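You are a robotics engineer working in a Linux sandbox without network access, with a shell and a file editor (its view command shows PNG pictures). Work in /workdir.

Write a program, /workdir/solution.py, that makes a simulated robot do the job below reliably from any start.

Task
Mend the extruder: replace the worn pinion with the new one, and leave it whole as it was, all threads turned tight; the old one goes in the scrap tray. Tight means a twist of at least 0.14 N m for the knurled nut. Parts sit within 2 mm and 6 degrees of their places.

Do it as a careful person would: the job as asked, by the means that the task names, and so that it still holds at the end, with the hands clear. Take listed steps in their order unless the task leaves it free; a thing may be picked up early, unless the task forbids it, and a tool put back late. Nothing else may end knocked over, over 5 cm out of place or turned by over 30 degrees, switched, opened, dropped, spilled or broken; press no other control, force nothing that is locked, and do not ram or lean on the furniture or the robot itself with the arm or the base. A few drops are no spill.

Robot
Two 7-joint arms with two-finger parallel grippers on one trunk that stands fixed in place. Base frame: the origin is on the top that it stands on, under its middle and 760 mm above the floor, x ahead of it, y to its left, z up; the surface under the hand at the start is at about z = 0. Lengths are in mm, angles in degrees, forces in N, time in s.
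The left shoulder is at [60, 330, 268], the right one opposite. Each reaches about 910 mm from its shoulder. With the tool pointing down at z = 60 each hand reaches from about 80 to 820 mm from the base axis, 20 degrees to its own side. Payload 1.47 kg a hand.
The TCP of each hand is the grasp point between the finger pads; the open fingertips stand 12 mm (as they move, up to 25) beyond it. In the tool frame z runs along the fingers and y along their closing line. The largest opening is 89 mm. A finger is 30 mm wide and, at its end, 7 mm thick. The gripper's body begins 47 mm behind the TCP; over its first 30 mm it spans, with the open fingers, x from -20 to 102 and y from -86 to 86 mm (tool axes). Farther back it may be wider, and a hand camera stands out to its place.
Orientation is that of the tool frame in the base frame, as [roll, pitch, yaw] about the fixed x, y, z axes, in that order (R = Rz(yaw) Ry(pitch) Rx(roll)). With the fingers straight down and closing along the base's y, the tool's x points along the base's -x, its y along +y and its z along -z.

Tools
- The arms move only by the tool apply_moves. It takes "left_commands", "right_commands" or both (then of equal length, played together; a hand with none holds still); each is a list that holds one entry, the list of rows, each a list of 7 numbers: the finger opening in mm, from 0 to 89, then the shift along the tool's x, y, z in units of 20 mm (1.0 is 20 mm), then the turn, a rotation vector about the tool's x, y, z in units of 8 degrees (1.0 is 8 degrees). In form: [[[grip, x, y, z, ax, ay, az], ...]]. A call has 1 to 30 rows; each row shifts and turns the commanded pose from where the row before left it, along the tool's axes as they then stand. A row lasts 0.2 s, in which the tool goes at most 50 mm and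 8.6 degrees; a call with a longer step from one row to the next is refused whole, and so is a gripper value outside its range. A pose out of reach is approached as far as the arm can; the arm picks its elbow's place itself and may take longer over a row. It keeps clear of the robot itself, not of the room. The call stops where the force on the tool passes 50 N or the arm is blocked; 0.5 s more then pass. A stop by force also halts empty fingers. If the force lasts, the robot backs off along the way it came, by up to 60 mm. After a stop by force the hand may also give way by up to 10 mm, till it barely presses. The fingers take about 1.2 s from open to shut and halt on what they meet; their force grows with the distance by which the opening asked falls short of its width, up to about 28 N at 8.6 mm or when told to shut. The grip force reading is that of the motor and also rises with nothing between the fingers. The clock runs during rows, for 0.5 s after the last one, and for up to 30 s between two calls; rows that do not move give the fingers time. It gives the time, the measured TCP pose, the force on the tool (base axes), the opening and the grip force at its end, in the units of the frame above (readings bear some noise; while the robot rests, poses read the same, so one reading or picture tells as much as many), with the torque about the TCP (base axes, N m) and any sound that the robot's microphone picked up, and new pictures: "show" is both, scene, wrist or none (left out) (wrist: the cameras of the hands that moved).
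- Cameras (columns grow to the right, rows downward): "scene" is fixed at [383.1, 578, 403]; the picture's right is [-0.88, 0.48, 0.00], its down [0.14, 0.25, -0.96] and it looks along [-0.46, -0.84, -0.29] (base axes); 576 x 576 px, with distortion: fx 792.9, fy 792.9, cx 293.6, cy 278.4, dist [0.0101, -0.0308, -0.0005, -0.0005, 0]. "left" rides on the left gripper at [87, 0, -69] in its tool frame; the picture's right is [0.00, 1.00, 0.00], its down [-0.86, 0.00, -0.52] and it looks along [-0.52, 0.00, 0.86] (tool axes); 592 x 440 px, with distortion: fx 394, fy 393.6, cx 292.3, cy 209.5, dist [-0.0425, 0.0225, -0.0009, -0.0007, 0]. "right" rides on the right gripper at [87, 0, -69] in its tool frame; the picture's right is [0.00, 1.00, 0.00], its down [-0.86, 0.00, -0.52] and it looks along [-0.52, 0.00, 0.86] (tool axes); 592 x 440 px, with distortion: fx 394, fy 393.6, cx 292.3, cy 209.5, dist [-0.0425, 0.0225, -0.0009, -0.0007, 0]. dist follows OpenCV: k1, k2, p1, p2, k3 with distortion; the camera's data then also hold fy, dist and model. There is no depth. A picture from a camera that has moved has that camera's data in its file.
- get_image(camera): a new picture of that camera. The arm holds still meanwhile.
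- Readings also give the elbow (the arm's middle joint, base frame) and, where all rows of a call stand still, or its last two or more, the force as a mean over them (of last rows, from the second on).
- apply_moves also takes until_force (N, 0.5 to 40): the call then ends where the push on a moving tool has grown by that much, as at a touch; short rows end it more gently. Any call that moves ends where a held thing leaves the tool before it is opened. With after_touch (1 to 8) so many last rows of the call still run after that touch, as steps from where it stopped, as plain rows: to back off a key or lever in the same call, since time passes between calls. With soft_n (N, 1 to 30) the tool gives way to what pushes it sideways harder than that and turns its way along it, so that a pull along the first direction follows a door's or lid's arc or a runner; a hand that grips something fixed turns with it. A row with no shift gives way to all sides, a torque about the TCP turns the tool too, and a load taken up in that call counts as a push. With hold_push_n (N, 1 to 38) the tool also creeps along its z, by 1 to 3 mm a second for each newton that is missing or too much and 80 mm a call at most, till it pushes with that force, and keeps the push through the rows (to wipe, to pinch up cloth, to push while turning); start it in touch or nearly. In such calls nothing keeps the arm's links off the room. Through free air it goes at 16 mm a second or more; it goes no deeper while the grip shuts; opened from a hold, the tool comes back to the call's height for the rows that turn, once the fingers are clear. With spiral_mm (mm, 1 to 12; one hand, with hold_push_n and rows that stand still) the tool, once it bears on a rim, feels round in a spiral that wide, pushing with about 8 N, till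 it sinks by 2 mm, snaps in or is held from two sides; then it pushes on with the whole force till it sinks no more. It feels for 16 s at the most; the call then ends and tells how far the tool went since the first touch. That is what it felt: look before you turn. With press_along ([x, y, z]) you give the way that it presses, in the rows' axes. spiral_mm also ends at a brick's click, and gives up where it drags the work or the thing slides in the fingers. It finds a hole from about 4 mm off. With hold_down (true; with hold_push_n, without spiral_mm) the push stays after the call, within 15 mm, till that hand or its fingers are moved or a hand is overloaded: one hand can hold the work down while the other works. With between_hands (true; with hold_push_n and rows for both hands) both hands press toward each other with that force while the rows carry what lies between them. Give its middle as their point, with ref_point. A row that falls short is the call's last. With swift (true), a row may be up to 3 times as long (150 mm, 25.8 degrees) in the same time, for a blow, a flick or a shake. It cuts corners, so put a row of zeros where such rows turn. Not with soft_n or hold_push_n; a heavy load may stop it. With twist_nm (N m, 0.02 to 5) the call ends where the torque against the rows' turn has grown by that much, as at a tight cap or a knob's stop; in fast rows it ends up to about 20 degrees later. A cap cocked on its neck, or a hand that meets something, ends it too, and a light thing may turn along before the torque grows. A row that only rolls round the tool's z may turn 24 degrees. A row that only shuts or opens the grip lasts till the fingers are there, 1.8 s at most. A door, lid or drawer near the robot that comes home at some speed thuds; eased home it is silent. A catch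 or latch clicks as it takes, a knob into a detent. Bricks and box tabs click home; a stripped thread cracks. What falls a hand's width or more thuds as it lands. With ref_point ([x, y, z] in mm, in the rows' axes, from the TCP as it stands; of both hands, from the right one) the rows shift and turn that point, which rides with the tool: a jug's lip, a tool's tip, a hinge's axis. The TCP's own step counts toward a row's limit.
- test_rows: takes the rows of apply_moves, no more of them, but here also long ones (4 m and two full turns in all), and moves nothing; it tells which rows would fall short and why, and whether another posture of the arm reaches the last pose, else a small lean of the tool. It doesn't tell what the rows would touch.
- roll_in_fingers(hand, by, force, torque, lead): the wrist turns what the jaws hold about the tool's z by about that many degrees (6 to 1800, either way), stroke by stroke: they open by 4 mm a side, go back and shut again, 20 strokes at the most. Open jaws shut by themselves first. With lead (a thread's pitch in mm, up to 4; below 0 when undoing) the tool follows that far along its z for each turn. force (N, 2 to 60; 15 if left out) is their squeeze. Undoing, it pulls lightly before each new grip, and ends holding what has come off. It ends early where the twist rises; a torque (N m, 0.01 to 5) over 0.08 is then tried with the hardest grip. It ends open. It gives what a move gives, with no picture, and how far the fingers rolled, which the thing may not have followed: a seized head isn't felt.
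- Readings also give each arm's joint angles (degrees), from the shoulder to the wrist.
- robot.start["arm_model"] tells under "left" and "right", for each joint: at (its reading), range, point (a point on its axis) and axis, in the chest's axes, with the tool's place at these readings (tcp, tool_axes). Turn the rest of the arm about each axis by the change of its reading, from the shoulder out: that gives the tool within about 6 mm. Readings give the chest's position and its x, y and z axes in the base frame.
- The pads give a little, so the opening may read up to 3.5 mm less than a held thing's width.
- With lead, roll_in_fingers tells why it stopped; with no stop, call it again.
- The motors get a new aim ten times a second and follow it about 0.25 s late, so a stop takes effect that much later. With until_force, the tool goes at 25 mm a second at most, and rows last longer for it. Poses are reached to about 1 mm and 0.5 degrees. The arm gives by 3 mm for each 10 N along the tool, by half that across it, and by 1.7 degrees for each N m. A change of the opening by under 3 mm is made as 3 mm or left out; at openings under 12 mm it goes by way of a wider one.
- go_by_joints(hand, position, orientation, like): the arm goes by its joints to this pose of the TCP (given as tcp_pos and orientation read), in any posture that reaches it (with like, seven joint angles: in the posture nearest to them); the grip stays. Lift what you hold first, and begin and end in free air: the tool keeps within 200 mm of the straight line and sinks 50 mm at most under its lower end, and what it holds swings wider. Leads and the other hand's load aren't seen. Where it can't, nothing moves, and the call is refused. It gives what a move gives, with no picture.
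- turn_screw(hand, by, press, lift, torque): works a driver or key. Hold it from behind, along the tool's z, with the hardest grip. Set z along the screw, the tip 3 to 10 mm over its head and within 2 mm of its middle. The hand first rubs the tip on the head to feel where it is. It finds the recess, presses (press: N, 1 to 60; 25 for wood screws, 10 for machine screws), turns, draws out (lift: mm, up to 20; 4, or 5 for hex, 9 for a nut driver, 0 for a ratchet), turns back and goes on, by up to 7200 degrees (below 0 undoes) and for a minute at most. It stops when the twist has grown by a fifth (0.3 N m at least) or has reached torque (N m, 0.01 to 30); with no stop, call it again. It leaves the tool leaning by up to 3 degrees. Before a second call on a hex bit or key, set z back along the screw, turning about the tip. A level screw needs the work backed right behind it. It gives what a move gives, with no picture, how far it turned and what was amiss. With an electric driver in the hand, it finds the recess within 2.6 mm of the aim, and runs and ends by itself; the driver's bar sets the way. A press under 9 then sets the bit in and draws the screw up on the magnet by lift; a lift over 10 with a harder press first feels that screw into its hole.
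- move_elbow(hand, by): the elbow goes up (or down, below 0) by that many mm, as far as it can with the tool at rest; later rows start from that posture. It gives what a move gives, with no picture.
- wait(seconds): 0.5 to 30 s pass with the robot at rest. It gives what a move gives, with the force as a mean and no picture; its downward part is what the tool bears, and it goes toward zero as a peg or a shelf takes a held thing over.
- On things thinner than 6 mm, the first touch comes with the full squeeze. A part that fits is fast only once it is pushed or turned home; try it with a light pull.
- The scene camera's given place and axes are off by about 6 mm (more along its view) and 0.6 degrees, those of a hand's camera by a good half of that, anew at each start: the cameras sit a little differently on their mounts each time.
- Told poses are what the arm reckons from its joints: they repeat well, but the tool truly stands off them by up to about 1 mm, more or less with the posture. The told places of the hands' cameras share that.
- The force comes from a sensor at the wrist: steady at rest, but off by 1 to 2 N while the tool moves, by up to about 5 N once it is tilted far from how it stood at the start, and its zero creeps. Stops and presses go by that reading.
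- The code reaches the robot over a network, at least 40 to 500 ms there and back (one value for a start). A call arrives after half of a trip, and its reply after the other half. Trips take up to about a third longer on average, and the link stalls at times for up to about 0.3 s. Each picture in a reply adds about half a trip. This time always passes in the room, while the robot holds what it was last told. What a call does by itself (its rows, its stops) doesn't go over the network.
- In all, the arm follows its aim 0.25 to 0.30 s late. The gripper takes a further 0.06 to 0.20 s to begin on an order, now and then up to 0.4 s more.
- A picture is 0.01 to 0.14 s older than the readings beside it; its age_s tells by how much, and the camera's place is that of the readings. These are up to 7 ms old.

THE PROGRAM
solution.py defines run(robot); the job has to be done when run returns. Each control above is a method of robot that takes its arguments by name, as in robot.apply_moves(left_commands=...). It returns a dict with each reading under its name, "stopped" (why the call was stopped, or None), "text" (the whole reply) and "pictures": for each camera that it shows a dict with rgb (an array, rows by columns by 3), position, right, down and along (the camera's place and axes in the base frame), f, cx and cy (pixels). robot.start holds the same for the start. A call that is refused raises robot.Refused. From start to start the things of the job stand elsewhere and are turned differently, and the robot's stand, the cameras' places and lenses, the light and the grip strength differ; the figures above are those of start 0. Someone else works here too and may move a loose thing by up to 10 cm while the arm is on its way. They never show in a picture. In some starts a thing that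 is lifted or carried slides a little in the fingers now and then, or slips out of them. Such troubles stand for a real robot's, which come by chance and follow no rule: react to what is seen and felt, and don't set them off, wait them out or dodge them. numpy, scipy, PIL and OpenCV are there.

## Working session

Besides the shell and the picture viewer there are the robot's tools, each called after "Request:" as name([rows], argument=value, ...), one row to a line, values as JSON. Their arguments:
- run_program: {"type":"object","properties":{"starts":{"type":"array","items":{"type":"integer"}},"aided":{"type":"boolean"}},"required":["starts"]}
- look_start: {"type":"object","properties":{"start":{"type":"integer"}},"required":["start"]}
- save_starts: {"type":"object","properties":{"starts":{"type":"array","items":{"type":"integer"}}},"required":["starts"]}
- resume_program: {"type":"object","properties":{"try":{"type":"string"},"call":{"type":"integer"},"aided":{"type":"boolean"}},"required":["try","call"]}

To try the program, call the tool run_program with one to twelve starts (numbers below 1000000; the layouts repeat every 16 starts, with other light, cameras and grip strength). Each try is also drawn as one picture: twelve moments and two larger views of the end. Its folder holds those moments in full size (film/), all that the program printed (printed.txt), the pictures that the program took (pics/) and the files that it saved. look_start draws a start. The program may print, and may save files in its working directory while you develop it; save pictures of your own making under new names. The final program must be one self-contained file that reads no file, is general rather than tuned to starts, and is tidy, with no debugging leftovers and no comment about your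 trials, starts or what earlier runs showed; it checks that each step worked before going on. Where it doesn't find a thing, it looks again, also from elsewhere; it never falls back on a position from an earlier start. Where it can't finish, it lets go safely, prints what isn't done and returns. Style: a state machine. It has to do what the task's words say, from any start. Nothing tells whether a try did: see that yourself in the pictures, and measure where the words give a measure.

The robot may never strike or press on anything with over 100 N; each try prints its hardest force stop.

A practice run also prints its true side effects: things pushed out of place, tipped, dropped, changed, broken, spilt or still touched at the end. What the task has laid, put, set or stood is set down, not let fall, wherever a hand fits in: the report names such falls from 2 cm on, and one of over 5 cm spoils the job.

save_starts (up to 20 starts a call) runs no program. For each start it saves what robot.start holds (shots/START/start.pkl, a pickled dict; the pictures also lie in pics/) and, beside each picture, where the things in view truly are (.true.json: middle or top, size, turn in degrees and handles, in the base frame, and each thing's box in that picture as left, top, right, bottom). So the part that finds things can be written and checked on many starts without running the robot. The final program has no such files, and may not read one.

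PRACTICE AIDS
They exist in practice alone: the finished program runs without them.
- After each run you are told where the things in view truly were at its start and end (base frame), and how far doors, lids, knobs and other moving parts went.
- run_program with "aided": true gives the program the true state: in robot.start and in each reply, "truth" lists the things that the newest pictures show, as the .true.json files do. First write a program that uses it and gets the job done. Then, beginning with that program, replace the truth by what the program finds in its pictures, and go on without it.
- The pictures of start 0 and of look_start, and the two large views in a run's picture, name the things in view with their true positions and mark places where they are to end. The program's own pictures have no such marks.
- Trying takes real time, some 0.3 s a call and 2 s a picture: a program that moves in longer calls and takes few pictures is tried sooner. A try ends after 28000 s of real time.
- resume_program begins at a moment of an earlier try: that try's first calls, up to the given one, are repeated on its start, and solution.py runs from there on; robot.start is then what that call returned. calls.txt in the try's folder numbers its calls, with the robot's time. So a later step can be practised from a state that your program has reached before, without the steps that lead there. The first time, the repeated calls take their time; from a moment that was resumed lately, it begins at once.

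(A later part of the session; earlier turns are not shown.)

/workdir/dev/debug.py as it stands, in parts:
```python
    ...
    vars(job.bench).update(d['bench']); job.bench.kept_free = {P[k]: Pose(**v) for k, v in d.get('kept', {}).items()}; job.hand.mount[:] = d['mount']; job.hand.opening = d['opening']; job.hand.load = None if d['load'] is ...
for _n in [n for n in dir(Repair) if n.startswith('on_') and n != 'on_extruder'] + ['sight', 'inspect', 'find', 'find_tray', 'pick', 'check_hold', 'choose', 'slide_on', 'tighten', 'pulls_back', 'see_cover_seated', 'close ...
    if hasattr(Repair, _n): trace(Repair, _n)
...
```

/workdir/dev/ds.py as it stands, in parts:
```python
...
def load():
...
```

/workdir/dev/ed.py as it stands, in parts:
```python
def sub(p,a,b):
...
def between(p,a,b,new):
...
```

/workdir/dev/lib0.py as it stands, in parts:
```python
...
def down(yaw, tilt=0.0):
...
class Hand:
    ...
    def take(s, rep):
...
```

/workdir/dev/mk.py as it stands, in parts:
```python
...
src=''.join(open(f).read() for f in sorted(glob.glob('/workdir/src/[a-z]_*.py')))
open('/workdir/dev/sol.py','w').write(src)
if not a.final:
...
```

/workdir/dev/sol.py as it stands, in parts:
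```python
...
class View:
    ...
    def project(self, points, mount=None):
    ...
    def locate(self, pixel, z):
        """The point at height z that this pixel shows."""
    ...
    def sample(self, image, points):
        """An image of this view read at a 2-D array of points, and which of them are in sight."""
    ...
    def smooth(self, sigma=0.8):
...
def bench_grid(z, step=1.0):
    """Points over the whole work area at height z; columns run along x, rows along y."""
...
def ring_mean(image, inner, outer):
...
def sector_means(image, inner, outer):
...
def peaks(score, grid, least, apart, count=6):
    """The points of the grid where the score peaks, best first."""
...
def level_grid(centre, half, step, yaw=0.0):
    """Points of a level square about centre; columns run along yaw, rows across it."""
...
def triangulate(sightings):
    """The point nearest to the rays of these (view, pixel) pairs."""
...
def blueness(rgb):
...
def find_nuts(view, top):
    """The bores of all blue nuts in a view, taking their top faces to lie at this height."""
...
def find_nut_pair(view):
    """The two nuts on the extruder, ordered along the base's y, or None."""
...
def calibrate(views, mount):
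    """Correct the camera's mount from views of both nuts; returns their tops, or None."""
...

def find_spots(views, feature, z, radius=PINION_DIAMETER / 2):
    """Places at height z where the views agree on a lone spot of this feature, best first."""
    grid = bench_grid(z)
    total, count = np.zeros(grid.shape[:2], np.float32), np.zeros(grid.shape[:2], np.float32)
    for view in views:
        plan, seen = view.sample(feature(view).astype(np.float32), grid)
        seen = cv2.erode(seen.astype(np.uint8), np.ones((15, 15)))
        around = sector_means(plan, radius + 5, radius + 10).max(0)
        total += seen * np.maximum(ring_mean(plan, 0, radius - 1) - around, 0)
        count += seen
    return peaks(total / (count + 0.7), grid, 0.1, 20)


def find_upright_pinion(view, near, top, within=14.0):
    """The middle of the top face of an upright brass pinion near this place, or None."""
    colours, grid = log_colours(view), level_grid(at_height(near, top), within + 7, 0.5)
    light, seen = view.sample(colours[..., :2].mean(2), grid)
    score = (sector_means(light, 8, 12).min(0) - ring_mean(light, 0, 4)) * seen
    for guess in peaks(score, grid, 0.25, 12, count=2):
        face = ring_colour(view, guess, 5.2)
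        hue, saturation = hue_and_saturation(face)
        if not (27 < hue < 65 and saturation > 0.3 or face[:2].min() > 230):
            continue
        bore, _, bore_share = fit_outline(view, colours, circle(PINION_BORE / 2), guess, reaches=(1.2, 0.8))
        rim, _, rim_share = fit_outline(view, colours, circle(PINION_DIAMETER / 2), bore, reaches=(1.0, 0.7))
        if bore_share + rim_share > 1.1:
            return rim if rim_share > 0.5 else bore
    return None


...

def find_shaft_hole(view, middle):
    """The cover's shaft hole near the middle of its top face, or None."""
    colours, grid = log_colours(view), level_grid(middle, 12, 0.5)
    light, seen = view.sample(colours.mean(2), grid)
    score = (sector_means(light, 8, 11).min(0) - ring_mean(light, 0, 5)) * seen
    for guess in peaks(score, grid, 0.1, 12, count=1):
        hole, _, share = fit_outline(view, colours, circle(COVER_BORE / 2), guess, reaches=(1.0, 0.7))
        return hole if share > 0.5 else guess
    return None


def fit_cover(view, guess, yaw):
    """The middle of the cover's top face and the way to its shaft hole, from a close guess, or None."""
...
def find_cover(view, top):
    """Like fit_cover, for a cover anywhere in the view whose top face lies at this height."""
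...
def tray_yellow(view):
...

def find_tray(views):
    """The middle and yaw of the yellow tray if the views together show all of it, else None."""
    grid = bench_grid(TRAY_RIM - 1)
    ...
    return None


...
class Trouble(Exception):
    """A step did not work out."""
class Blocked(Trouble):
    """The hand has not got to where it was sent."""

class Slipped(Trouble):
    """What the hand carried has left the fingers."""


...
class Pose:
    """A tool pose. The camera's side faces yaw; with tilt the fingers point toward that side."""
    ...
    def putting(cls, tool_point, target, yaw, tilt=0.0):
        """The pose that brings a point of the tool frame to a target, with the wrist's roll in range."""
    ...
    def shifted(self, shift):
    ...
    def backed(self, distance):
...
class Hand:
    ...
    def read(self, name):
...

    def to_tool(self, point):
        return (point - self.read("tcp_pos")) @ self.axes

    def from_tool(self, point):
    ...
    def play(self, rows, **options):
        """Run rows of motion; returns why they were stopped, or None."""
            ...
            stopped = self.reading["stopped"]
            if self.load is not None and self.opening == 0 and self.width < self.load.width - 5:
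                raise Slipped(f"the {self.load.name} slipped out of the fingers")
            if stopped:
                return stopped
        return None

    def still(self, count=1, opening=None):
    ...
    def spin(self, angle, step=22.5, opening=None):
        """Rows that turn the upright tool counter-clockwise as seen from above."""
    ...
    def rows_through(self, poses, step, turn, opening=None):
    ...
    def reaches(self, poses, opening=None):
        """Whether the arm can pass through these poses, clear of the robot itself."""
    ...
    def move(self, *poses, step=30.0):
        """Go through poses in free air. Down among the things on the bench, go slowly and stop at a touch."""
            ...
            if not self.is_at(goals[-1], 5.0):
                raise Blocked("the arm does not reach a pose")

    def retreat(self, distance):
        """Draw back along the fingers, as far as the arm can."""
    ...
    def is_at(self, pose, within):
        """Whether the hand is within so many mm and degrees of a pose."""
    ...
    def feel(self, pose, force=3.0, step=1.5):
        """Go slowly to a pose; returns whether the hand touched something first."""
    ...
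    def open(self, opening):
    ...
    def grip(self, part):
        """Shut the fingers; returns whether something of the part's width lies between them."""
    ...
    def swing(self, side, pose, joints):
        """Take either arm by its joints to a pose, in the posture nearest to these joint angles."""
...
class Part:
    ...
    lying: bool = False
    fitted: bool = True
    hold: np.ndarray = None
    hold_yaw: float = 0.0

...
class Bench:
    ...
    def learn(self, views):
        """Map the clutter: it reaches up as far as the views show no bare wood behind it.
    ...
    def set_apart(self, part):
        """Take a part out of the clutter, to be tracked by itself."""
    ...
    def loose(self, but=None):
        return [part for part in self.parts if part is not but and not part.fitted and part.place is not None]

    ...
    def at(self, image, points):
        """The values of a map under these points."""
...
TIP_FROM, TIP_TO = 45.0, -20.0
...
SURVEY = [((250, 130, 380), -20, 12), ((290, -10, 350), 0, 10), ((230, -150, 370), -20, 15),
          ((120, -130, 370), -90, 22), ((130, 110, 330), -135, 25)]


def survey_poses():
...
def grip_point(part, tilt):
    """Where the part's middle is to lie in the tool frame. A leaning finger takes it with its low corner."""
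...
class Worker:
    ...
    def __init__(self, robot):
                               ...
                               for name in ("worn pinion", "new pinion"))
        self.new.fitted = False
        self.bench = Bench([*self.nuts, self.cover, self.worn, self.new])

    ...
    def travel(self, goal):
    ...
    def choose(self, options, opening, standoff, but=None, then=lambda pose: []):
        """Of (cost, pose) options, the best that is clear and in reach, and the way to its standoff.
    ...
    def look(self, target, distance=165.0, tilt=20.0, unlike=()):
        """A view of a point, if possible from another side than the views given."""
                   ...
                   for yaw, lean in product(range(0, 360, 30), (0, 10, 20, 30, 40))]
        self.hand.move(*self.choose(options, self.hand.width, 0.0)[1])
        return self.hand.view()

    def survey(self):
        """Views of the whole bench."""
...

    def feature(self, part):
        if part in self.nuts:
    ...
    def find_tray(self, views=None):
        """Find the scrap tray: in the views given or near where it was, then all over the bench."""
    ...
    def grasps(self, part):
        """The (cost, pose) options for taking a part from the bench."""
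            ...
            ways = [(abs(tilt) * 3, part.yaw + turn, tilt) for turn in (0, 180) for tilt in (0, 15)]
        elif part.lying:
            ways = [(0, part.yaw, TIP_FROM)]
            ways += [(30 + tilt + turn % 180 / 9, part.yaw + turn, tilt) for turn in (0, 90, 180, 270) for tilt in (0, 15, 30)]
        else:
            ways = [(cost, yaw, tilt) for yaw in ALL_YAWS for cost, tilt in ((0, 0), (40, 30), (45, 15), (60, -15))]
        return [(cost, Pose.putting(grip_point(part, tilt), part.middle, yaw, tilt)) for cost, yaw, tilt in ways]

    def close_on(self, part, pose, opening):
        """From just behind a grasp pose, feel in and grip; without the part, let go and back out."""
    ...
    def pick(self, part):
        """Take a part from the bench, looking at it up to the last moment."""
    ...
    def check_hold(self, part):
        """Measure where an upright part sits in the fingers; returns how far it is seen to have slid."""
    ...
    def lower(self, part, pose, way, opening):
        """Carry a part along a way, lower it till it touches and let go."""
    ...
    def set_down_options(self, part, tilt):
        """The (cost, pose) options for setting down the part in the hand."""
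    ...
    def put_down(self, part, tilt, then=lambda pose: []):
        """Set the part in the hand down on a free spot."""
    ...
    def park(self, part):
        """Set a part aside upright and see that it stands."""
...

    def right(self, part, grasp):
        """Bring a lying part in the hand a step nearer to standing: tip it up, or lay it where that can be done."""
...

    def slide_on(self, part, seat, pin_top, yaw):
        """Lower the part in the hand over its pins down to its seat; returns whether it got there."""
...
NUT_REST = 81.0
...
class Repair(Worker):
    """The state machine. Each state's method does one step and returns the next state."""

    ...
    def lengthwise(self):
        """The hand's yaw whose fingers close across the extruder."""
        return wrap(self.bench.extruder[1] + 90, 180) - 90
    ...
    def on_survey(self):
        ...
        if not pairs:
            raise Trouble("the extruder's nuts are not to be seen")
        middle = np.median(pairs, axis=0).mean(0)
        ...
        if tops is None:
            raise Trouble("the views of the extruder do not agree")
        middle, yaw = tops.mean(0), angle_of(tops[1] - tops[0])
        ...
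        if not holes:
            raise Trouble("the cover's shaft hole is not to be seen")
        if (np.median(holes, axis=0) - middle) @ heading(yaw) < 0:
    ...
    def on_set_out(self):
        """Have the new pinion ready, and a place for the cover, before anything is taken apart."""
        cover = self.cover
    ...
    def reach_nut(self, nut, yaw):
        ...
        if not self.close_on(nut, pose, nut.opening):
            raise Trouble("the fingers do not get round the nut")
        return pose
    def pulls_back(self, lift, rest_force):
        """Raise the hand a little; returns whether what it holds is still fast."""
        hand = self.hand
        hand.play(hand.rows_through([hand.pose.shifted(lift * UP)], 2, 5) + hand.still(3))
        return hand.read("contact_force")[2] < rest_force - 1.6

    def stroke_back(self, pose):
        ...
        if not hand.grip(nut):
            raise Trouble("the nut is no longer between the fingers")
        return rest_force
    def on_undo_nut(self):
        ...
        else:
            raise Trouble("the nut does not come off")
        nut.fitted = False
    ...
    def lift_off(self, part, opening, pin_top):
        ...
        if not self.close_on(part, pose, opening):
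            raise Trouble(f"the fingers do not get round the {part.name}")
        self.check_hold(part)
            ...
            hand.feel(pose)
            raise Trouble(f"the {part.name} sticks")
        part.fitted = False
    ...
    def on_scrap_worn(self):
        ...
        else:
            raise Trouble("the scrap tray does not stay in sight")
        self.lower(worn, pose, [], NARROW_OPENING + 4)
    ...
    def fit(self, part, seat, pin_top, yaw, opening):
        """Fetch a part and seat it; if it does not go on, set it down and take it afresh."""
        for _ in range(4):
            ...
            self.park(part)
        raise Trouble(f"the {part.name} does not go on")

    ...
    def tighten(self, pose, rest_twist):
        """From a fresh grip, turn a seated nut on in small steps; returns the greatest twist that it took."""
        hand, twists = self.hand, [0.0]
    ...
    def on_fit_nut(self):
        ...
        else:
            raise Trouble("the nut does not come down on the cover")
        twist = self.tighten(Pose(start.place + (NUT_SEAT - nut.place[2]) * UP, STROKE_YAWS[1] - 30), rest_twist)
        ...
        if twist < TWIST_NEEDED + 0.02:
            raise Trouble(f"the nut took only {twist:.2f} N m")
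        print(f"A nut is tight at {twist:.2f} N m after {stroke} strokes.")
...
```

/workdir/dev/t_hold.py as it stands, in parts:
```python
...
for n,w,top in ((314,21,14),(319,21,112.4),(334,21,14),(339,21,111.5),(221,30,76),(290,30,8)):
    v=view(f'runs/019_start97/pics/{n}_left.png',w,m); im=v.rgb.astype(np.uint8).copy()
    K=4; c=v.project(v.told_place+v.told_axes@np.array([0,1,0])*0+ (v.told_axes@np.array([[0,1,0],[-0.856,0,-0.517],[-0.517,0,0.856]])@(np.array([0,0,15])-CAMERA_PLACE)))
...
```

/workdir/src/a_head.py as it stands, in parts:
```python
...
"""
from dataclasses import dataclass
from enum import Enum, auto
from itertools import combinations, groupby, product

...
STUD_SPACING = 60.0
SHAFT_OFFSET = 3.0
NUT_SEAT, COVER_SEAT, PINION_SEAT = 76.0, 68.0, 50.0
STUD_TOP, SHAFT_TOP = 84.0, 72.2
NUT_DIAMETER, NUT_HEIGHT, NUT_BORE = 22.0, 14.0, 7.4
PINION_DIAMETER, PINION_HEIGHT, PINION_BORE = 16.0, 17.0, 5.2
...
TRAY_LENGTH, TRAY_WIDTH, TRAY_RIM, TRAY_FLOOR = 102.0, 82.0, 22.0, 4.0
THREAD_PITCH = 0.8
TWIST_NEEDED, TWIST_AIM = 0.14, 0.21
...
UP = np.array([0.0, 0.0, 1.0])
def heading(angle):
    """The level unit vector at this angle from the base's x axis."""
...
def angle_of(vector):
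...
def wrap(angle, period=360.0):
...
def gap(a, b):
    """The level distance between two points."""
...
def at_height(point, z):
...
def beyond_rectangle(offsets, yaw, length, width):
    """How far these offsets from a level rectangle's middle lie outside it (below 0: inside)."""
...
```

```bash
cd /workdir && grep -h -i 'left the tool\|held thing' runs/*/log.txt runs/*/printed.txt 2>/dev/null | cut -c1-330 | head -5; grep -n '== on_scrap_worn\|== on_fit_pinion\|== on_fit_cover' runs/023_start133/log.txt; ls runs/023_start133/pics/*left.png | tr '\n' ' ' | sed 's/runs.023_start133.pics.//g; s/_left.png//g'; grep -c . runs/023_start133/calls.txt; sed -n '1,6p' runs/023_start133/calls.txt | cut -c1-200
```

```text
    172 304.5  5 [132.4, -24.4, 116.1] [179.7, 0.1, -89.4] F [-0.3, -0.2, -0.1] Tz 0.01 w 0.0 J7 -0.7  {'stopped in row 5 (left hand)': 'the held thing left the tool; the commanded pose is now the measured one'} stopped in row 5 (left hand): the held thing left the tool; the commanded pose is now the measured one
    12 304.3  5 [131.5, -23.9, 115.7] [-180.0, 0.1, -89.3] F [-0.5, -0.2, 0.3] Tz 0.01 w 0.0 J7 0.7  {'stopped in row 5 (left hand)': 'the held thing left the tool; the commanded pose is now the measured one'} stopped in row 5 (left hand): the held thing left the tool; the commanded pose is now the measured one
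208:== on_scrap_worn call 180 t 306.2
232:== on_fit_pinion call 201 t 331.9
263:== on_fit_cover call 222 t 358.1
000 006 009 013 016 020 023 027 030 033 037 042 047 054 116 124 128 184 191 196 205 214 232 237 243 245 250 255 267 269 273 278 285 291 293 297 303 310 368 375 378 382 387 395 448 402
1 3.9 s go_by_joints
2 8.0 s go_by_joints
3 8.1 s test_rows
4 9.5 s apply_moves
5 9.6 s get_image
6 9.7 s test_rows
```

```bash
cd /workdir && d=runs/023_start133/pics; python3 dev/mont.py $d/214_left.png $d/232_left.png $d/237_left.png $d/255_left.png $d/124_left.png $d/273_left.png -c 3
```

```text
(no output)
```

View /tmp/m.png

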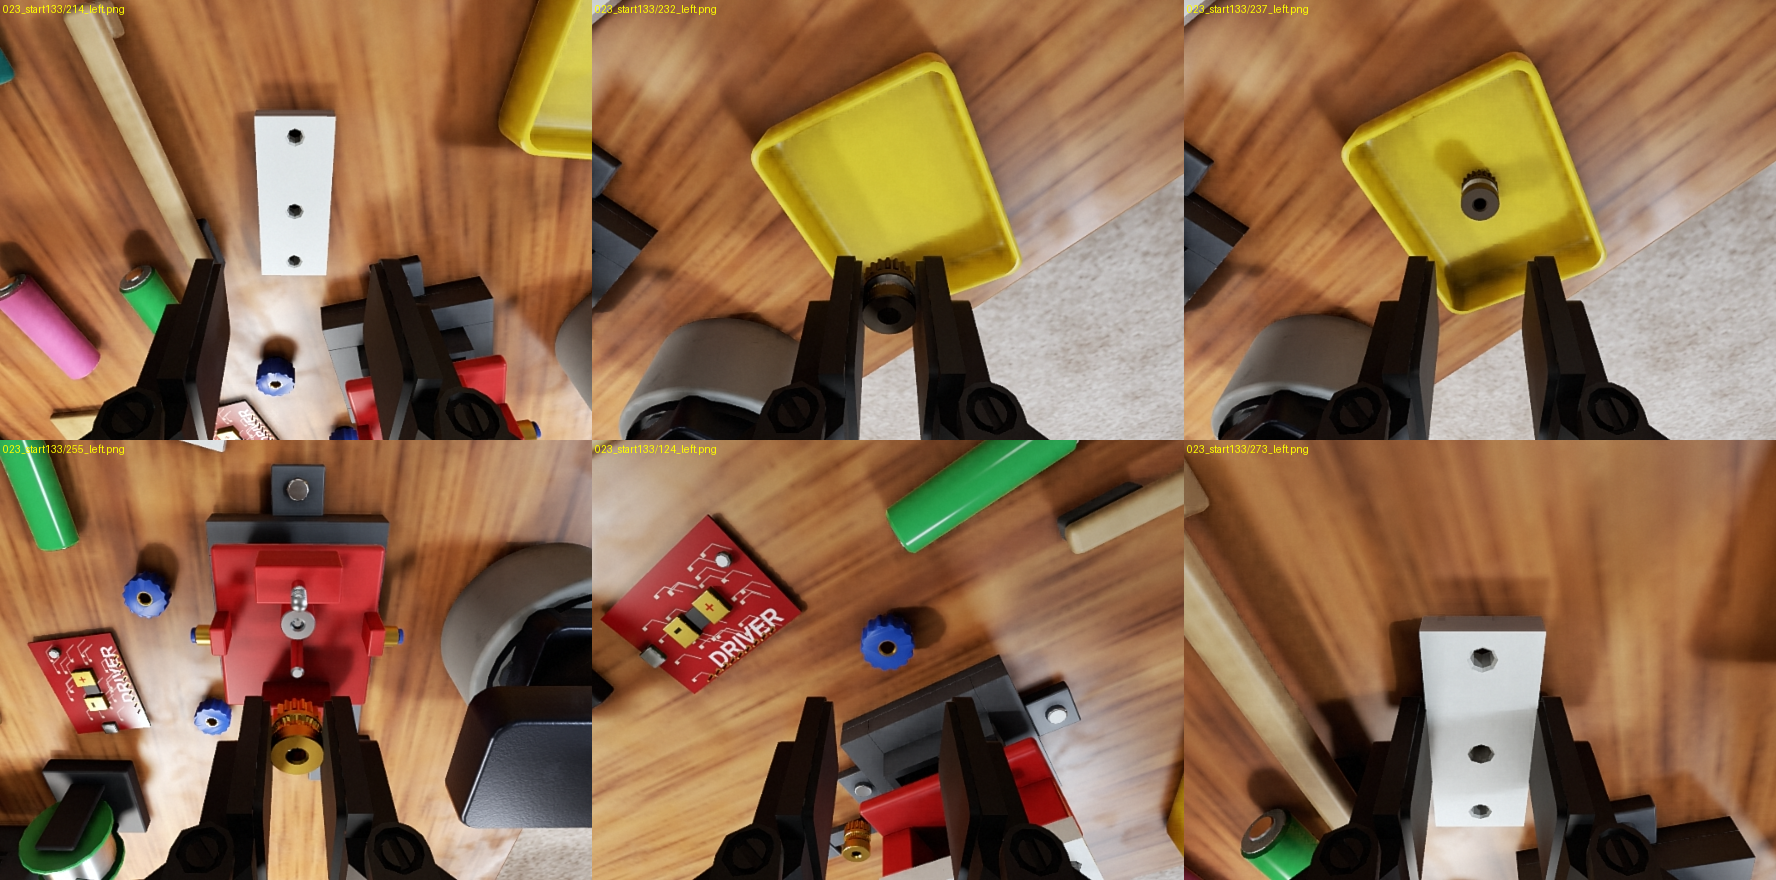

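```bash
cd /workdir && cp -r src src_bak1 && python3 - <<'E'
import sys; sys.path.insert(0,'dev')
from ed import *
sub('a_head.py','''from dataclasses import dataclass
from enum import Enum, auto
''','''from contextlib import suppress
from dataclasses import dataclass
from enum import Enum
''')
sub('a_head.py','SHAFT_OFFSET = 3.0\n','SHAFT_OFFSET, IDLER_OFFSET = 3.0, -13.0\n')
sub('a_head.py','STUD_TOP, SHAFT_TOP = 84.0, 72.2\n','STUD_TOP, SHAFT_TOP, NUT_REST = 84.0, 72.2, 81.0\n')
between('c_find.py','def find_spots','def find_upright_pinion','''def bluish(view):
    return np.clip(blueness(view.smooth()) / 0.3, 0, 1)


def find_spots(views, feature, heights, radius):
    """Places at one of these heights where the views agree on a lone spot of a feature, best first."""
    images, scores = [feature(view).astype(np.float32) for view in views], []
    for z in heights:
        grid = bench_grid(z)
        total, count = np.zeros(grid.shape[:2], np.float32), np.zeros(grid.shape[:2], np.float32)
        for view, image in zip(views, images):
            plan, seen = view.sample(image, grid)
            seen = cv2.erode(seen.astype(np.uint8), np.ones((15, 15)))
            around = sector_means(plan, radius + 5, radius + 10).max(0)
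            total += seen * np.maximum(ring_mean(plan, 0, radius - 1) - around, 0)
            count += seen
        scores.append(total / (count + 0.7))
    grid[..., 2] = np.take(heights, np.argmax(scores, axis=0))
    return peaks(np.max(scores, axis=0), grid, 0.1, 20)


''')
sub('c_find.py','def find_shaft_hole','''def way_of_bore(views, middle):
    """The way that a lying nut's bore points: across the long side of its blue shape."""
    grid = level_grid(middle, 17, 0.5)
    blue = np.mean([view.sample(bluish(view), grid)[0] for view in views], axis=0) > 0.5
    spots = (grid[..., 0] + 1j * grid[..., 1])[blue]
    return float(np.degrees(np.angle(np.sum((spots - spots.sum() / max(len(spots), 1)) ** 2))) / 2 + 90)


def find_shaft_hole''')
sub('d_hand.py','''class Slipped(Trouble):''','''class OutOfReach(Blocked):
    """The arm has fallen short of a pose."""


class Slipped(Trouble):''')
sub('d_hand.py','raise Blocked("the arm does not reach a pose")','raise OutOfReach("the arm does not reach a pose")')
sub('d_hand.py','''            if self.load is not None and self.opening == 0 and self.width < self.load.width - 5:
                raise Slipped(f"the {self.load.name} slipped out of the fingers")
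''','''            if self.load is not None and not self.holds(self.load):
                raise Slipped(f"the {self.load.name} slipped out of the fingers")
''')
sub('d_hand.py','''    def to_tool(self''','''    def holds(self, part):
        return self.width > min(part.width, part.height if part.lying else part.width) - 5

    def to_tool(self''')
sub('e_room.py','''    fitted: bool = True
''','''    fitted: bool = True
    lost: bool = False
''')
sub('e_room.py','if part is not but and not part.fitted and part.place is not None]','if part is not but and not part.fitted and not part.lost]')
sub('f_work.py','''        self.new.fitted = False
''','''        self.new.fitted, self.new.lost = False, True
''')
sub('f_work.py','''        self.hand.move(*self.choose(options, self.hand.width, 0.0)[1])
''','''        with suppress(OutOfReach):
            self.hand.move(*self.choose(options, self.hand.width, 0.0)[1])
''')
between('f_work.py','    def feature','    def find_tray','''    def spots(self, part, views, floors):
        """The places on floors of these heights where the views show a spot of a round part's colour."""
        feature = bluish if part in self.nuts else brassiness if part is self.new else steeliness
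        rise = part.rise + 3
        return [spot - rise * UP for spot in find_spots(views, feature, np.add(floors, rise), part.width / 2)]

    def sight(self, part, view, within=14.0):
        """Correct a part's place from a view if it shows near where it is thought to be."""
        top, yaw = part.top, part.yaw
        if part is self.cover:
            found, yaw = fit_cover(view, top, yaw) or find_cover(view, top[2]) or (None, yaw)
            sightings = [found]
        elif part.lying or part is self.worn:
            sightings = self.spots(part, [view], [part.place[2]])
        elif part is self.new:
            sightings = [find_upright_pinion(view, top, top[2], within)]
        else:
            sightings = find_nuts(view, top[2])
        sightings = [found for found in sightings if found is not None and gap(found, top) < within]
        if sightings:
            part.place, part.yaw = at_height(min(sightings, key=lambda found: gap(found, top)), part.place[2]), yaw
        return bool(sightings)

    def confirm(self, part, within):
        """Whether a part shows where it is thought to be: from here, or else from one of two other sides."""
        views = [self.hand.view()]
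        while not self.sight(part, views[-1], within):
            if len(views) == 3:
                return False
            views.append(self.look(part.top, distance=150, unlike=views))
        return True

    def inspect(self, part, guess):
        """Look at a guessed place from several sides; if the part is there, learn just how it stands or lies."""
        views, sightings = [], []
        part.place, part.lying = guess, False
        while len(views) < 3 and len(sightings) < 2:
            views.append(self.look(part.top, tilt=5, unlike=views))
            if part is not self.worn and self.sight(part, views[-1], within=22):
                sightings.append((views[-1], views[-1].project(part.top)))
        if len(sightings) == 2:
            floor = triangulate(sightings)[2] - part.height
            top = part.height + (floor if floor > 3 else 0.0)
            part.place = np.mean([view.locate(pixel, top) for view, pixel in sightings], axis=0) - part.height * UP
            return True
        if part is self.cover:
            return False
        part.lying = True
        part.place = next((spot for spot in self.spots(part, views, [guess[2]]) if gap(spot, guess) < 15), guess)
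        part.yaw = (way_of_bore if part in self.nuts else way_to_teeth)(views, part.middle)
        return part.place is not guess

    def find(self, part, views=None, floors=(0.0,), taken=()):
        """Search for a part: in the views given or near where it was, then all over the bench.

        Floors above the bench are those of the extruder; `taken` are places of other things.
        """
        last, part.lost = part.place, True
        taken = [*taken, *(other.place for other in self.bench.parts if not other.lost and other.place is not None)]
        for search in (lambda: views or [self.look(at_height(last, 0.0), distance=300)], self.survey, self.survey):
            pictures = search()
            if part is self.cover:
                guesses = [found[0] - part.height * UP for floor, view in product(floors, pictures)
                           if (found := find_cover(view, floor + part.height))]
            else:
                guesses = self.spots(part, pictures, floors)
            guesses = [guess for guess in guesses if guess[2] < 1 or gap(guess, self.bench.extruder[0]) < 55]
            guesses.sort(key=lambda guess: self.bench.at(self.bench.clutter, guess) > guess[2] + 50)
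            for guess in guesses[:3]:
                if self.is_new_place(guess, part, taken) and self.inspect(part, guess) \\
                        and self.is_new_place(part.place, part, taken):
                    part.lost = False
                    return
        part.place = last
        raise Trouble(f"the {part.name} is not to be found")

    def is_new_place(self, place, part, taken):
        return part is self.cover or all(np.linalg.norm(place - other) > 9 for other in taken)

''')
between('f_work.py','        elif part.lying:\n            ways','        else:\n            ways = [(cost, yaw','''        elif part.lying:
            turns = (0, 180) if part in self.nuts else (0, 90, 180, 270)
            ways = [(30 + tilt + turn % 180 / 9, part.yaw + turn, tilt) for turn in turns for tilt in (0, 15, 30)]
            if part is not self.worn:
                ways += [(0, part.yaw + turn, TIP_FROM) for turn in (turns if part in self.nuts else (0,))]
''')
between('f_work.py','    def right(self','    def slide_on','''    def rearrange(self, part, grasp):
        """Put the part in the hand where it is easier to take; tip a lying one up, or lay it where that can be done."""
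        def tipping_grasp(pose):
            middle = pose.place + pose.axes @ part.hold
            tipping = Pose.putting(grip_point(part, TIP_FROM), middle, pose.yaw + part.hold_yaw, TIP_FROM)
            return [pose.backed(50), tipping.backed(60), tipping]

        if not part.lying:
            return self.park(part)
        if grasp.tilt == TIP_FROM:
            self.put_down(part, TIP_TO)
        else:
            self.put_down(part, grasp.tilt, tipping_grasp)
        if not self.inspect(part, part.place):
            self.find(part)

    def set_out(self, part):
        """Move a loose part until it stands upright on the bench where the upright hand can take it."""
        for _ in range(7):
            if part.place[2] < 15 and not part.lying and not self.choose(self.grasps(part), part.opening, 60, part)[0].tilt:
                return
            self.rearrange(part, self.pick(part))
        raise Trouble(f"the {part.name} could not be stood upright")

    def fetch(self, part):
        """End up holding a loose part upright in the upright hand."""
        for _ in range(7):
            grasp = self.pick(part)
            if not part.lying and not grasp.tilt:
                return
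            self.rearrange(part, grasp)
        raise Trouble(f"the {part.name} could not be taken upright")

''')
E
cat > src/g_job.py <<'E'
# ---------------------------------------------------------------------------------------------
# The job
# ---------------------------------------------------------------------------------------------

UNDO_YAW, SCREW_YAW = -110.0, 70.0
MOST_STROKES = 24
MOST_SETBACKS = 12
NARROW_OPENING = 22.0
EXTRUDER_FLOORS = (0.0, 25.0, PINION_SEAT, COVER_SEAT, NUT_SEAT, STUD_TOP)


class State(Enum):
    SURVEY = "find the extruder, the tray and the new pinion"
    SET_OUT = "set out the new pinion"
    UNDO_NUT = "take off the nuts"
    LIFT_COVER = "take off the cover"
    SCRAP_WORN = "put the worn pinion in the scrap tray"
    FIT_PINION = "fit the new pinion"
    FIT_COVER = "fit the cover"
    FIT_NUT = "fit and tighten the nuts"
    CHECK = "check the work"
    RECOVER = "free the hand"
    RETRIEVE = "retrieve a part that is not in its place"
    GIVE_UP = "leave off safely"
    DONE = "nothing"


class Repair(Worker):
    """The state machine. Each state's method does one step and returns the next state."""

    def __init__(self, robot):
        super().__init__(robot)
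        self.surveyed = self.scrapped = False
        self.tight = []

    def run(self):
        state, setbacks = State.SURVEY, 0
        while state is not State.DONE:
            try:
                state = getattr(self, "on_" + state.name.lower())()
            except (Trouble, self.hand.robot.Refused) as trouble:
                print(f"Setback while trying to {state.value}: {trouble}")
                if isinstance(trouble, Blocked):
                    self.bench.bumps.append(self.hand.pose)
                setbacks += 1
                state = State.RECOVER if setbacks <= MOST_SETBACKS else State.GIVE_UP

    def open_steps(self):
        """The steps of the job that are not done, in their order."""
        opened = not self.worn.fitted
        done = {State.SURVEY: self.surveyed,
                State.RETRIEVE: not any(part.lost for part in self.bench.parts),
                State.SET_OUT: self.bench.kept_free,
                State.UNDO_NUT: opened or not any(nut.fitted for nut in self.nuts),
                State.LIFT_COVER: opened or not self.cover.fitted,
                State.SCRAP_WORN: self.scrapped,
                State.FIT_PINION: self.new.fitted,
                State.FIT_COVER: opened and self.cover.fitted,
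                State.FIT_NUT: len(self.tight) == 2,
                State.CHECK: False}
        return [state for state in done if not done[state]]

    def next_step(self):
        return self.open_steps()[0]

    # Places on the extruder

    def on_extruder(self, along, z):
        middle, yaw = self.bench.extruder
        return at_height(middle + along * heading(yaw), z)

    def seat(self, part):
        """Where a part rests when it is slid onto its pins."""
        if part in self.nuts:
            return self.on_extruder(STUD_SPACING * (self.nuts.index(part) - 0.5), NUT_REST)
        return self.on_extruder(0, COVER_SEAT) if part is self.cover else self.on_extruder(SHAFT_OFFSET, PINION_SEAT)

    @property
    def lengthwise(self):
        """The hand's yaw whose fingers close across the extruder."""
        return wrap(self.bench.extruder[1] + 90, 180) - 90

    def expect(self, part, within):
        """Make sure that a part shows where it is thought to be."""
        if not self.confirm(part, within):
            part.lost = True
            raise Trouble(f"the {part.name} is not where it should be")

    def expect_cover_seated(self):
        """See the cover on the extruder and take the extruder's place from it."""
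        self.cover.place, self.cover.yaw = self.seat(self.cover), self.bench.extruder[1]
        self.expect(self.cover, within=3)
        self.bench.extruder = (self.cover.place, self.cover.yaw)

    def is_in_tray(self, part):
        middle, yaw = self.bench.tray
        return beyond_rectangle(part.place - middle, yaw, TRAY_LENGTH, TRAY_WIDTH) < -6

    # Getting ready

    def on_survey(self):
        hand = self.hand
        hand.open(89)
        hand.swing("right", Pose(np.array([100.0, -720.0, 330.0]), -84.0), (-84, -5, 0, 125, 0, 50, 0))
        hand.swing("left", survey_poses()[0], (61, -64, 0, 153, 0, 82, 42))
        views = self.survey()
        pairs = [pair for view in views if (pair := find_nut_pair(view))]
        if not pairs:
            raise Trouble("the extruder's nuts are not to be seen")
        close = self.circle_round(np.median(pairs, axis=0).mean(0))
        tops = calibrate(views + close, hand.mount)
        if tops is None:
            raise Trouble("the views of the extruder do not agree")
        middle, yaw = tops.mean(0), angle_of(tops[1] - tops[0])
        holes = [hole for view in close if (hole := find_shaft_hole(view, at_height(middle, NUT_SEAT))) is not None]
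        if not holes:
            raise Trouble("the cover's shaft hole is not to be seen")
        if (np.median(holes, axis=0) - middle) @ heading(yaw) < 0:
            tops, yaw = tops[::-1], yaw + 180
        for nut, top in zip(self.nuts, tops):
            nut.place = at_height(top, NUT_SEAT)
        self.bench.extruder = (middle, yaw)
        self.find_tray(views)
        self.bench.learn(views + close)
        self.find(self.new, views + close)
        self.bench.set_apart(self.new)
        self.surveyed = True
        return self.next_step()

    def circle_round(self, middle):
        """Close views of the extruder from several sides."""
        views = []
        for yaw, tilt, back, z in CLOSE_VIEWS:
            pose = Pose(at_height(middle - back * heading(yaw), z), yaw, tilt)
            if self.hand.reaches([pose]):
                with suppress(OutOfReach):
                    self.hand.move(pose)
                views.append(self.hand.view())
        return views

    def on_set_out(self):
        """Have the new pinion ready, and a place for the cover, before anything is taken apart."""
        cover = self.cover
        self.set_out(self.new)
        cover.hold = grip_point(cover, 0)
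        self.bench.kept_free[cover] = self.choose(self.set_down_options(cover, 0), cover.opening, 35)[0]
        return self.next_step()

    # Turning nuts

    def reach_nut(self, nut, yaw):
        """Grip a nut on its stud; returns the force and the twist that the empty hand reads."""
        hand = self.hand
        hand.open(nut.opening)
        self.travel(Pose.putting(grip_point(nut, 0), nut.middle, yaw).backed(40))
        rest = hand.read("contact_force")[2], hand.read("torque")[2]
        self.expect(nut, within=6)
        pose = Pose.putting(grip_point(nut, 0), nut.middle, yaw)
        if not hand.is_at(pose.backed(40), 10):
            self.travel(pose.backed(40))
        hand.move(pose.backed(16), step=20)
        if not self.close_on(nut, pose, nut.opening):
            raise Trouble("the fingers do not get round the nut")
        return rest

    def regrip(self, nut, yaw):
        """Let go of a nut, turn back to a yaw and grip it again; returns the force without it."""
        hand, pose = self.hand, Pose.putting(grip_point(nut, 0), nut.middle, yaw)
        hand.load, hand.opening = None, nut.opening
        hand.play(hand.still() + hand.spin(pose.yaw - hand.pose.yaw) + hand.still())
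        if not hand.is_at(pose, 1.3):
            hand.move(pose)
        rest_force = hand.read("contact_force")[2]
        if not hand.grip(nut):
            raise Trouble("the nut is no longer between the fingers")
        return rest_force

    def count_half_turn(self, nut, way):
        nut.place = at_height(nut.place, np.clip(nut.place[2] + way * THREAD_PITCH / 2, NUT_SEAT, NUT_REST))

    def pulls_back(self, lift, rest_force):
        """Raise the hand a little; returns whether what it holds is still fast."""
        hand = self.hand
        hand.play(hand.rows_through([hand.pose.shifted(lift * UP)], 2, 5) + hand.still(3))
        return hand.read("contact_force")[2] < rest_force - 1.6

    def unscrew(self, nut):
        """Turn a nut off its stud, half a turn at a time, and set it aside."""
        hand = self.hand
        rest_force, _ = self.reach_nut(nut, UNDO_YAW)
        for _ in range(MOST_STROKES):
            hand.play(hand.spin(180))
            self.count_half_turn(nut, +1)
            if nut.place[2] > NUT_REST - THREAD_PITCH / 2:
                low = hand.pose
                if not self.pulls_back(2, rest_force) and not self.pulls_back(3, rest_force):
                    break
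                hand.move(low)
            rest_force = self.regrip(nut, UNDO_YAW)
        else:
            raise Trouble("the nut does not come off")
        nut.fitted = False
        hand.move(hand.pose.shifted(10 * UP), step=10)
        self.check_hold(nut)
        self.park(nut)

    def screw_down(self, nut):
        """Turn the nut in the hand on, half a turn at a time, till it meets resistance."""
        hand, press = self.hand, [[0, 0, 0, THREAD_PITCH / 20, 0, 0, 0]]
        for _ in range(MOST_STROKES):
            step = 22.5 if nut.place[2] > NUT_SEAT + 2 * THREAD_PITCH else 12.0
            if hand.play(press + hand.spin(-180, step), twist_nm=0.08):
                return
            self.count_half_turn(nut, -1)
            self.regrip(nut, SCREW_YAW)
        raise Trouble("the nut does not come down on the cover")

    def tighten(self, nut, rest_twist):
        """From a fresh grip, turn a seated nut on in small steps; returns the greatest twist that it took."""
        hand, twists = self.hand, [0.0]
        self.regrip(nut, SCREW_YAW - 30)
        while len(twists) < 25 and twists[-1] < TWIST_AIM:
            hand.play(hand.spin(-float(np.clip(50 * (TWIST_AIM - twists[-1]), 3, 8)), step=4) + hand.still(2))
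            twists.append(hand.read("torque")[2] - rest_twist)
            if max(twists[:-4], default=0) > max(TWIST_NEEDED + 0.03, *twists[-4:]):
                break
        return max(twists)

    # Taking apart

    def on_undo_nut(self):
        self.unscrew(next(nut for nut in self.nuts if nut.fitted))
        return self.next_step()

    def lift_off(self, part, opening, pin_top):
        """Take a part straight up off its pins; returns where it sat."""
        hand = self.hand
        pose = Pose.putting(grip_point(part, 0), part.middle, self.lengthwise)
        self.travel(Pose(at_height(pose.place, 125), pose.yaw))
        rest_force = hand.read("contact_force")[2]
        hand.move(pose.backed(14), step=15)
        if not self.close_on(part, pose, opening):
            raise Trouble(f"the fingers do not get round the {part.name}")
        self.check_hold(part)
        seat = part.place
        if self.pulls_back(3, rest_force - 1) and self.pulls_back(3, rest_force - 1):
            hand.feel(pose)
            raise Trouble(f"the {part.name} sticks")
        part.fitted = False
        hand.move(pose.shifted((pin_top + 5 - seat[2]) * UP), step=5)
        return seat

    def on_lift_cover(self):
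        cover = self.cover
        self.hand.open(cover.opening)
        self.travel(Pose(self.on_extruder(0, 140), self.lengthwise))
        self.expect_cover_seated()
        self.bench.extruder = (self.lift_off(cover, cover.opening, STUD_TOP), cover.yaw)
        self.park(cover)
        return self.next_step()

    def over_tray(self, part):
        """Carry a part over the scrap tray, seeing that the tray is there; returns the pose to set it down."""
        for _ in range(3):
            middle, yaw = self.bench.tray
            floor = at_height(middle, TRAY_FLOOR + part.rise)
            options = [(tilt + abs(along) / 3 + abs(across) / 2,
                        Pose.putting(part.hold, floor + along * heading(yaw) + across * heading(yaw + 90), turn, tilt))
                       for along, across, turn, tilt in product((0, -16, 16), (0, -8, 8), range(0, 360, 45), (0, 20))]
            pose, way = self.choose(options, NARROW_OPENING, 55, but=part)
            self.hand.move(*way)
            view = self.hand.view()
            yellow, seen = view.sample(tray_yellow(view), level_grid(at_height(middle, TRAY_FLOOR), 30, 2, yaw))
            if (yellow * seen).sum() > 0.7 * seen.sum():
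                return pose
            self.find_tray()
        raise Trouble("the scrap tray does not stay in sight")

    def on_scrap_worn(self):
        worn = self.worn
        if worn.fitted:
            self.hand.open(NARROW_OPENING)
            worn.place, worn.lying = self.seat(worn), False
            self.lift_off(worn, NARROW_OPENING, SHAFT_TOP)
        elif self.hand.load is not worn:
            self.pick(worn)
        self.lower(worn, self.over_tray(worn), [], NARROW_OPENING + 4)
        worn.place = at_height(worn.place, TRAY_FLOOR)
        self.expect(worn, within=25)
        self.scrapped = self.is_in_tray(worn)
        return self.next_step()

    # Putting together

    def fit(self, part, pin_top, yaw, opening):
        """Fetch a part and seat it; if it does not go on, set it down and take it afresh."""
        for _ in range(4):
            self.fetch(part)
            if self.slide_on(part, self.seat(part), pin_top, yaw()):
                part.fitted = True
                self.hand.open(opening)
                self.hand.retreat(50)
                return
            self.park(part)
        raise Trouble(f"the {part.name} does not go on")

    def on_fit_pinion(self):
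        self.fit(self.new, SHAFT_TOP, lambda: self.lengthwise, NARROW_OPENING)
        self.expect(self.new, within=3)
        yaw = self.bench.extruder[1]
        self.bench.extruder = (self.new.place - SHAFT_OFFSET * heading(yaw), yaw)
        return self.next_step()

    def on_fit_cover(self):
        cover = self.cover
        self.fit(cover, STUD_TOP, lambda: self.bench.extruder[1] - round(cover.hold_yaw / 180) * 180, cover.opening)
        self.expect_cover_seated()
        return self.next_step()

    def on_fit_nut(self):
        hand, nut = self.hand, next(nut for nut in self.nuts if nut not in self.tight)
        if not nut.fitted:
            self.fit(nut, STUD_TOP, lambda: SCREW_YAW, nut.opening)
        _, rest_twist = self.reach_nut(nut, SCREW_YAW)
        self.screw_down(nut)
        if nut.place[2] > NUT_SEAT + 2.5 * THREAD_PITCH:
            hand.open(nut.opening)
            hand.retreat(40)
            self.unscrew(nut)
            raise Trouble("the nut jammed on its thread and is off again")
        nut.place = at_height(nut.place, NUT_SEAT)
        twist = self.tighten(nut, rest_twist)
        if twist < TWIST_NEEDED + 0.02:
            raise Trouble(f"the nut took only {twist:.2f} N m")
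        print(f"A nut is tight at {twist:.2f} N m.")
        self.tight.append(nut)
        hand.open(nut.opening)
        hand.retreat(45)
        self.expect_cover_seated()
        return self.next_step()

    def on_check(self):
        """Look the work over and take the hand clear of it."""
        for nut in self.nuts:
            self.expect(nut, within=3)
        self.find_tray()
        self.expect(self.worn, within=25)
        self.scrapped = self.is_in_tray(self.worn)
        if not self.scrapped:
            raise Trouble("the worn pinion is not in the tray")
        self.travel(survey_poses()[1])
        self.hand.open(89)
        print("The extruder is mended, and the worn pinion is in the scrap tray.")
        return State.DONE

    # Trouble

    def on_recover(self):
        """Get the hand empty and clear; the worn pinion may stay in it."""
        hand, part = self.hand, self.hand.load
        if part is not None and not part.fitted and hand.holds(part):
            hand.move(hand.pose.shifted(30 * UP), step=15)
            if part is not self.worn:
                self.park(part)
            return self.next_step()
        if part is not None and not part.fitted:
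            part.place, part.lost = hand.from_tool(part.hold), True
        hand.open(max(hand.opening, NARROW_OPENING) if part is None else part.opening)
        hand.retreat(40)
        return self.next_step()

    def on_retrieve(self):
        """Find a part that has strayed: on its seat, elsewhere on the extruder, or on the bench."""
        part = next(part for part in self.bench.parts if part.lost)
        last, seat = part.place, self.seat(part)
        if gap(last, seat) < 15 and self.is_seated(part, at_height(seat, last[2]) if part.fitted else seat):
            part.fitted, part.lost = True, False
            return self.next_step()
        part.fitted, part.place, views = False, last, []
        while len(views) < 3:
            views.append(self.look(at_height(last, last[2] / 2), distance=240, tilt=5, unlike=views))
        self.find(part, views, EXTRUDER_FLOORS, taken=[self.on_extruder(IDLER_OFFSET, PINION_SEAT)])
        if part is self.worn:
            self.scrapped = self.is_in_tray(part)
        else:
            self.tight = [nut for nut in self.tight if nut is not part]
            self.set_out(part)
        return self.next_step()

    def is_seated(self, part, seat):
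        """Whether a part shows upright on its seat."""
        part.yaw = self.bench.extruder[1]
        if not self.inspect(part, seat) or gap(part.place, seat) > 2.5 or abs(part.place[2] - seat[2]) > 4:
            return False
        part.place = at_height(part.place, seat[2])
        return part is self.worn or not part.lying

    def on_give_up(self):
        """Set down what the hand holds, take the hand clear and tell what is left to do."""
        hand, part, failures = self.hand, self.hand.load, (Trouble, self.hand.robot.Refused)
        if part is not None and not part.fitted:
            with suppress(*failures):
                self.put_down(part, round(hand.pose.tilt / 5) * 5)
        with suppress(*failures):
            if hand.load is not None and not part.fitted:
                hand.feel(Pose(at_height(hand.pose.place, 0.0), hand.pose.yaw, hand.pose.tilt), step=4)
        with suppress(*failures):
            hand.open(max(hand.width + 10, hand.opening) if hand.load else hand.opening)
            hand.retreat(80)
        print("Not done: " + "; ".join(state.value for state in self.open_steps()) + ".")
        return State.DONE


def run(robot):
    Repair(robot).run()
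E
python3 - <<'E'
import sys; sys.path.insert(0,'/workdir/dev')
from ed import *
sub('f_work.py','''          ((120, -130, 370), -90, 22), ((130, 110, 330), -135, 25)]
''','''          ((120, -130, 370), -90, 22), ((130, 110, 330), -135, 25)]
CLOSE_VIEWS = [(-135, 0, 25, 150), (-90, 10, 10, 145), (-45, 15, 10, 160), (0, 0, 25, 140), (45, 0, 25, 150)]
''')
E
sed -i "s/'see_cover_seated'/'confirm', 'is_seated'/" dev/debug.py; python3 dev/mk.py; python3 -m pyflakes dev/sol.py 2>&1 | head
```

```text
python3.13: No module named pyflakes
```

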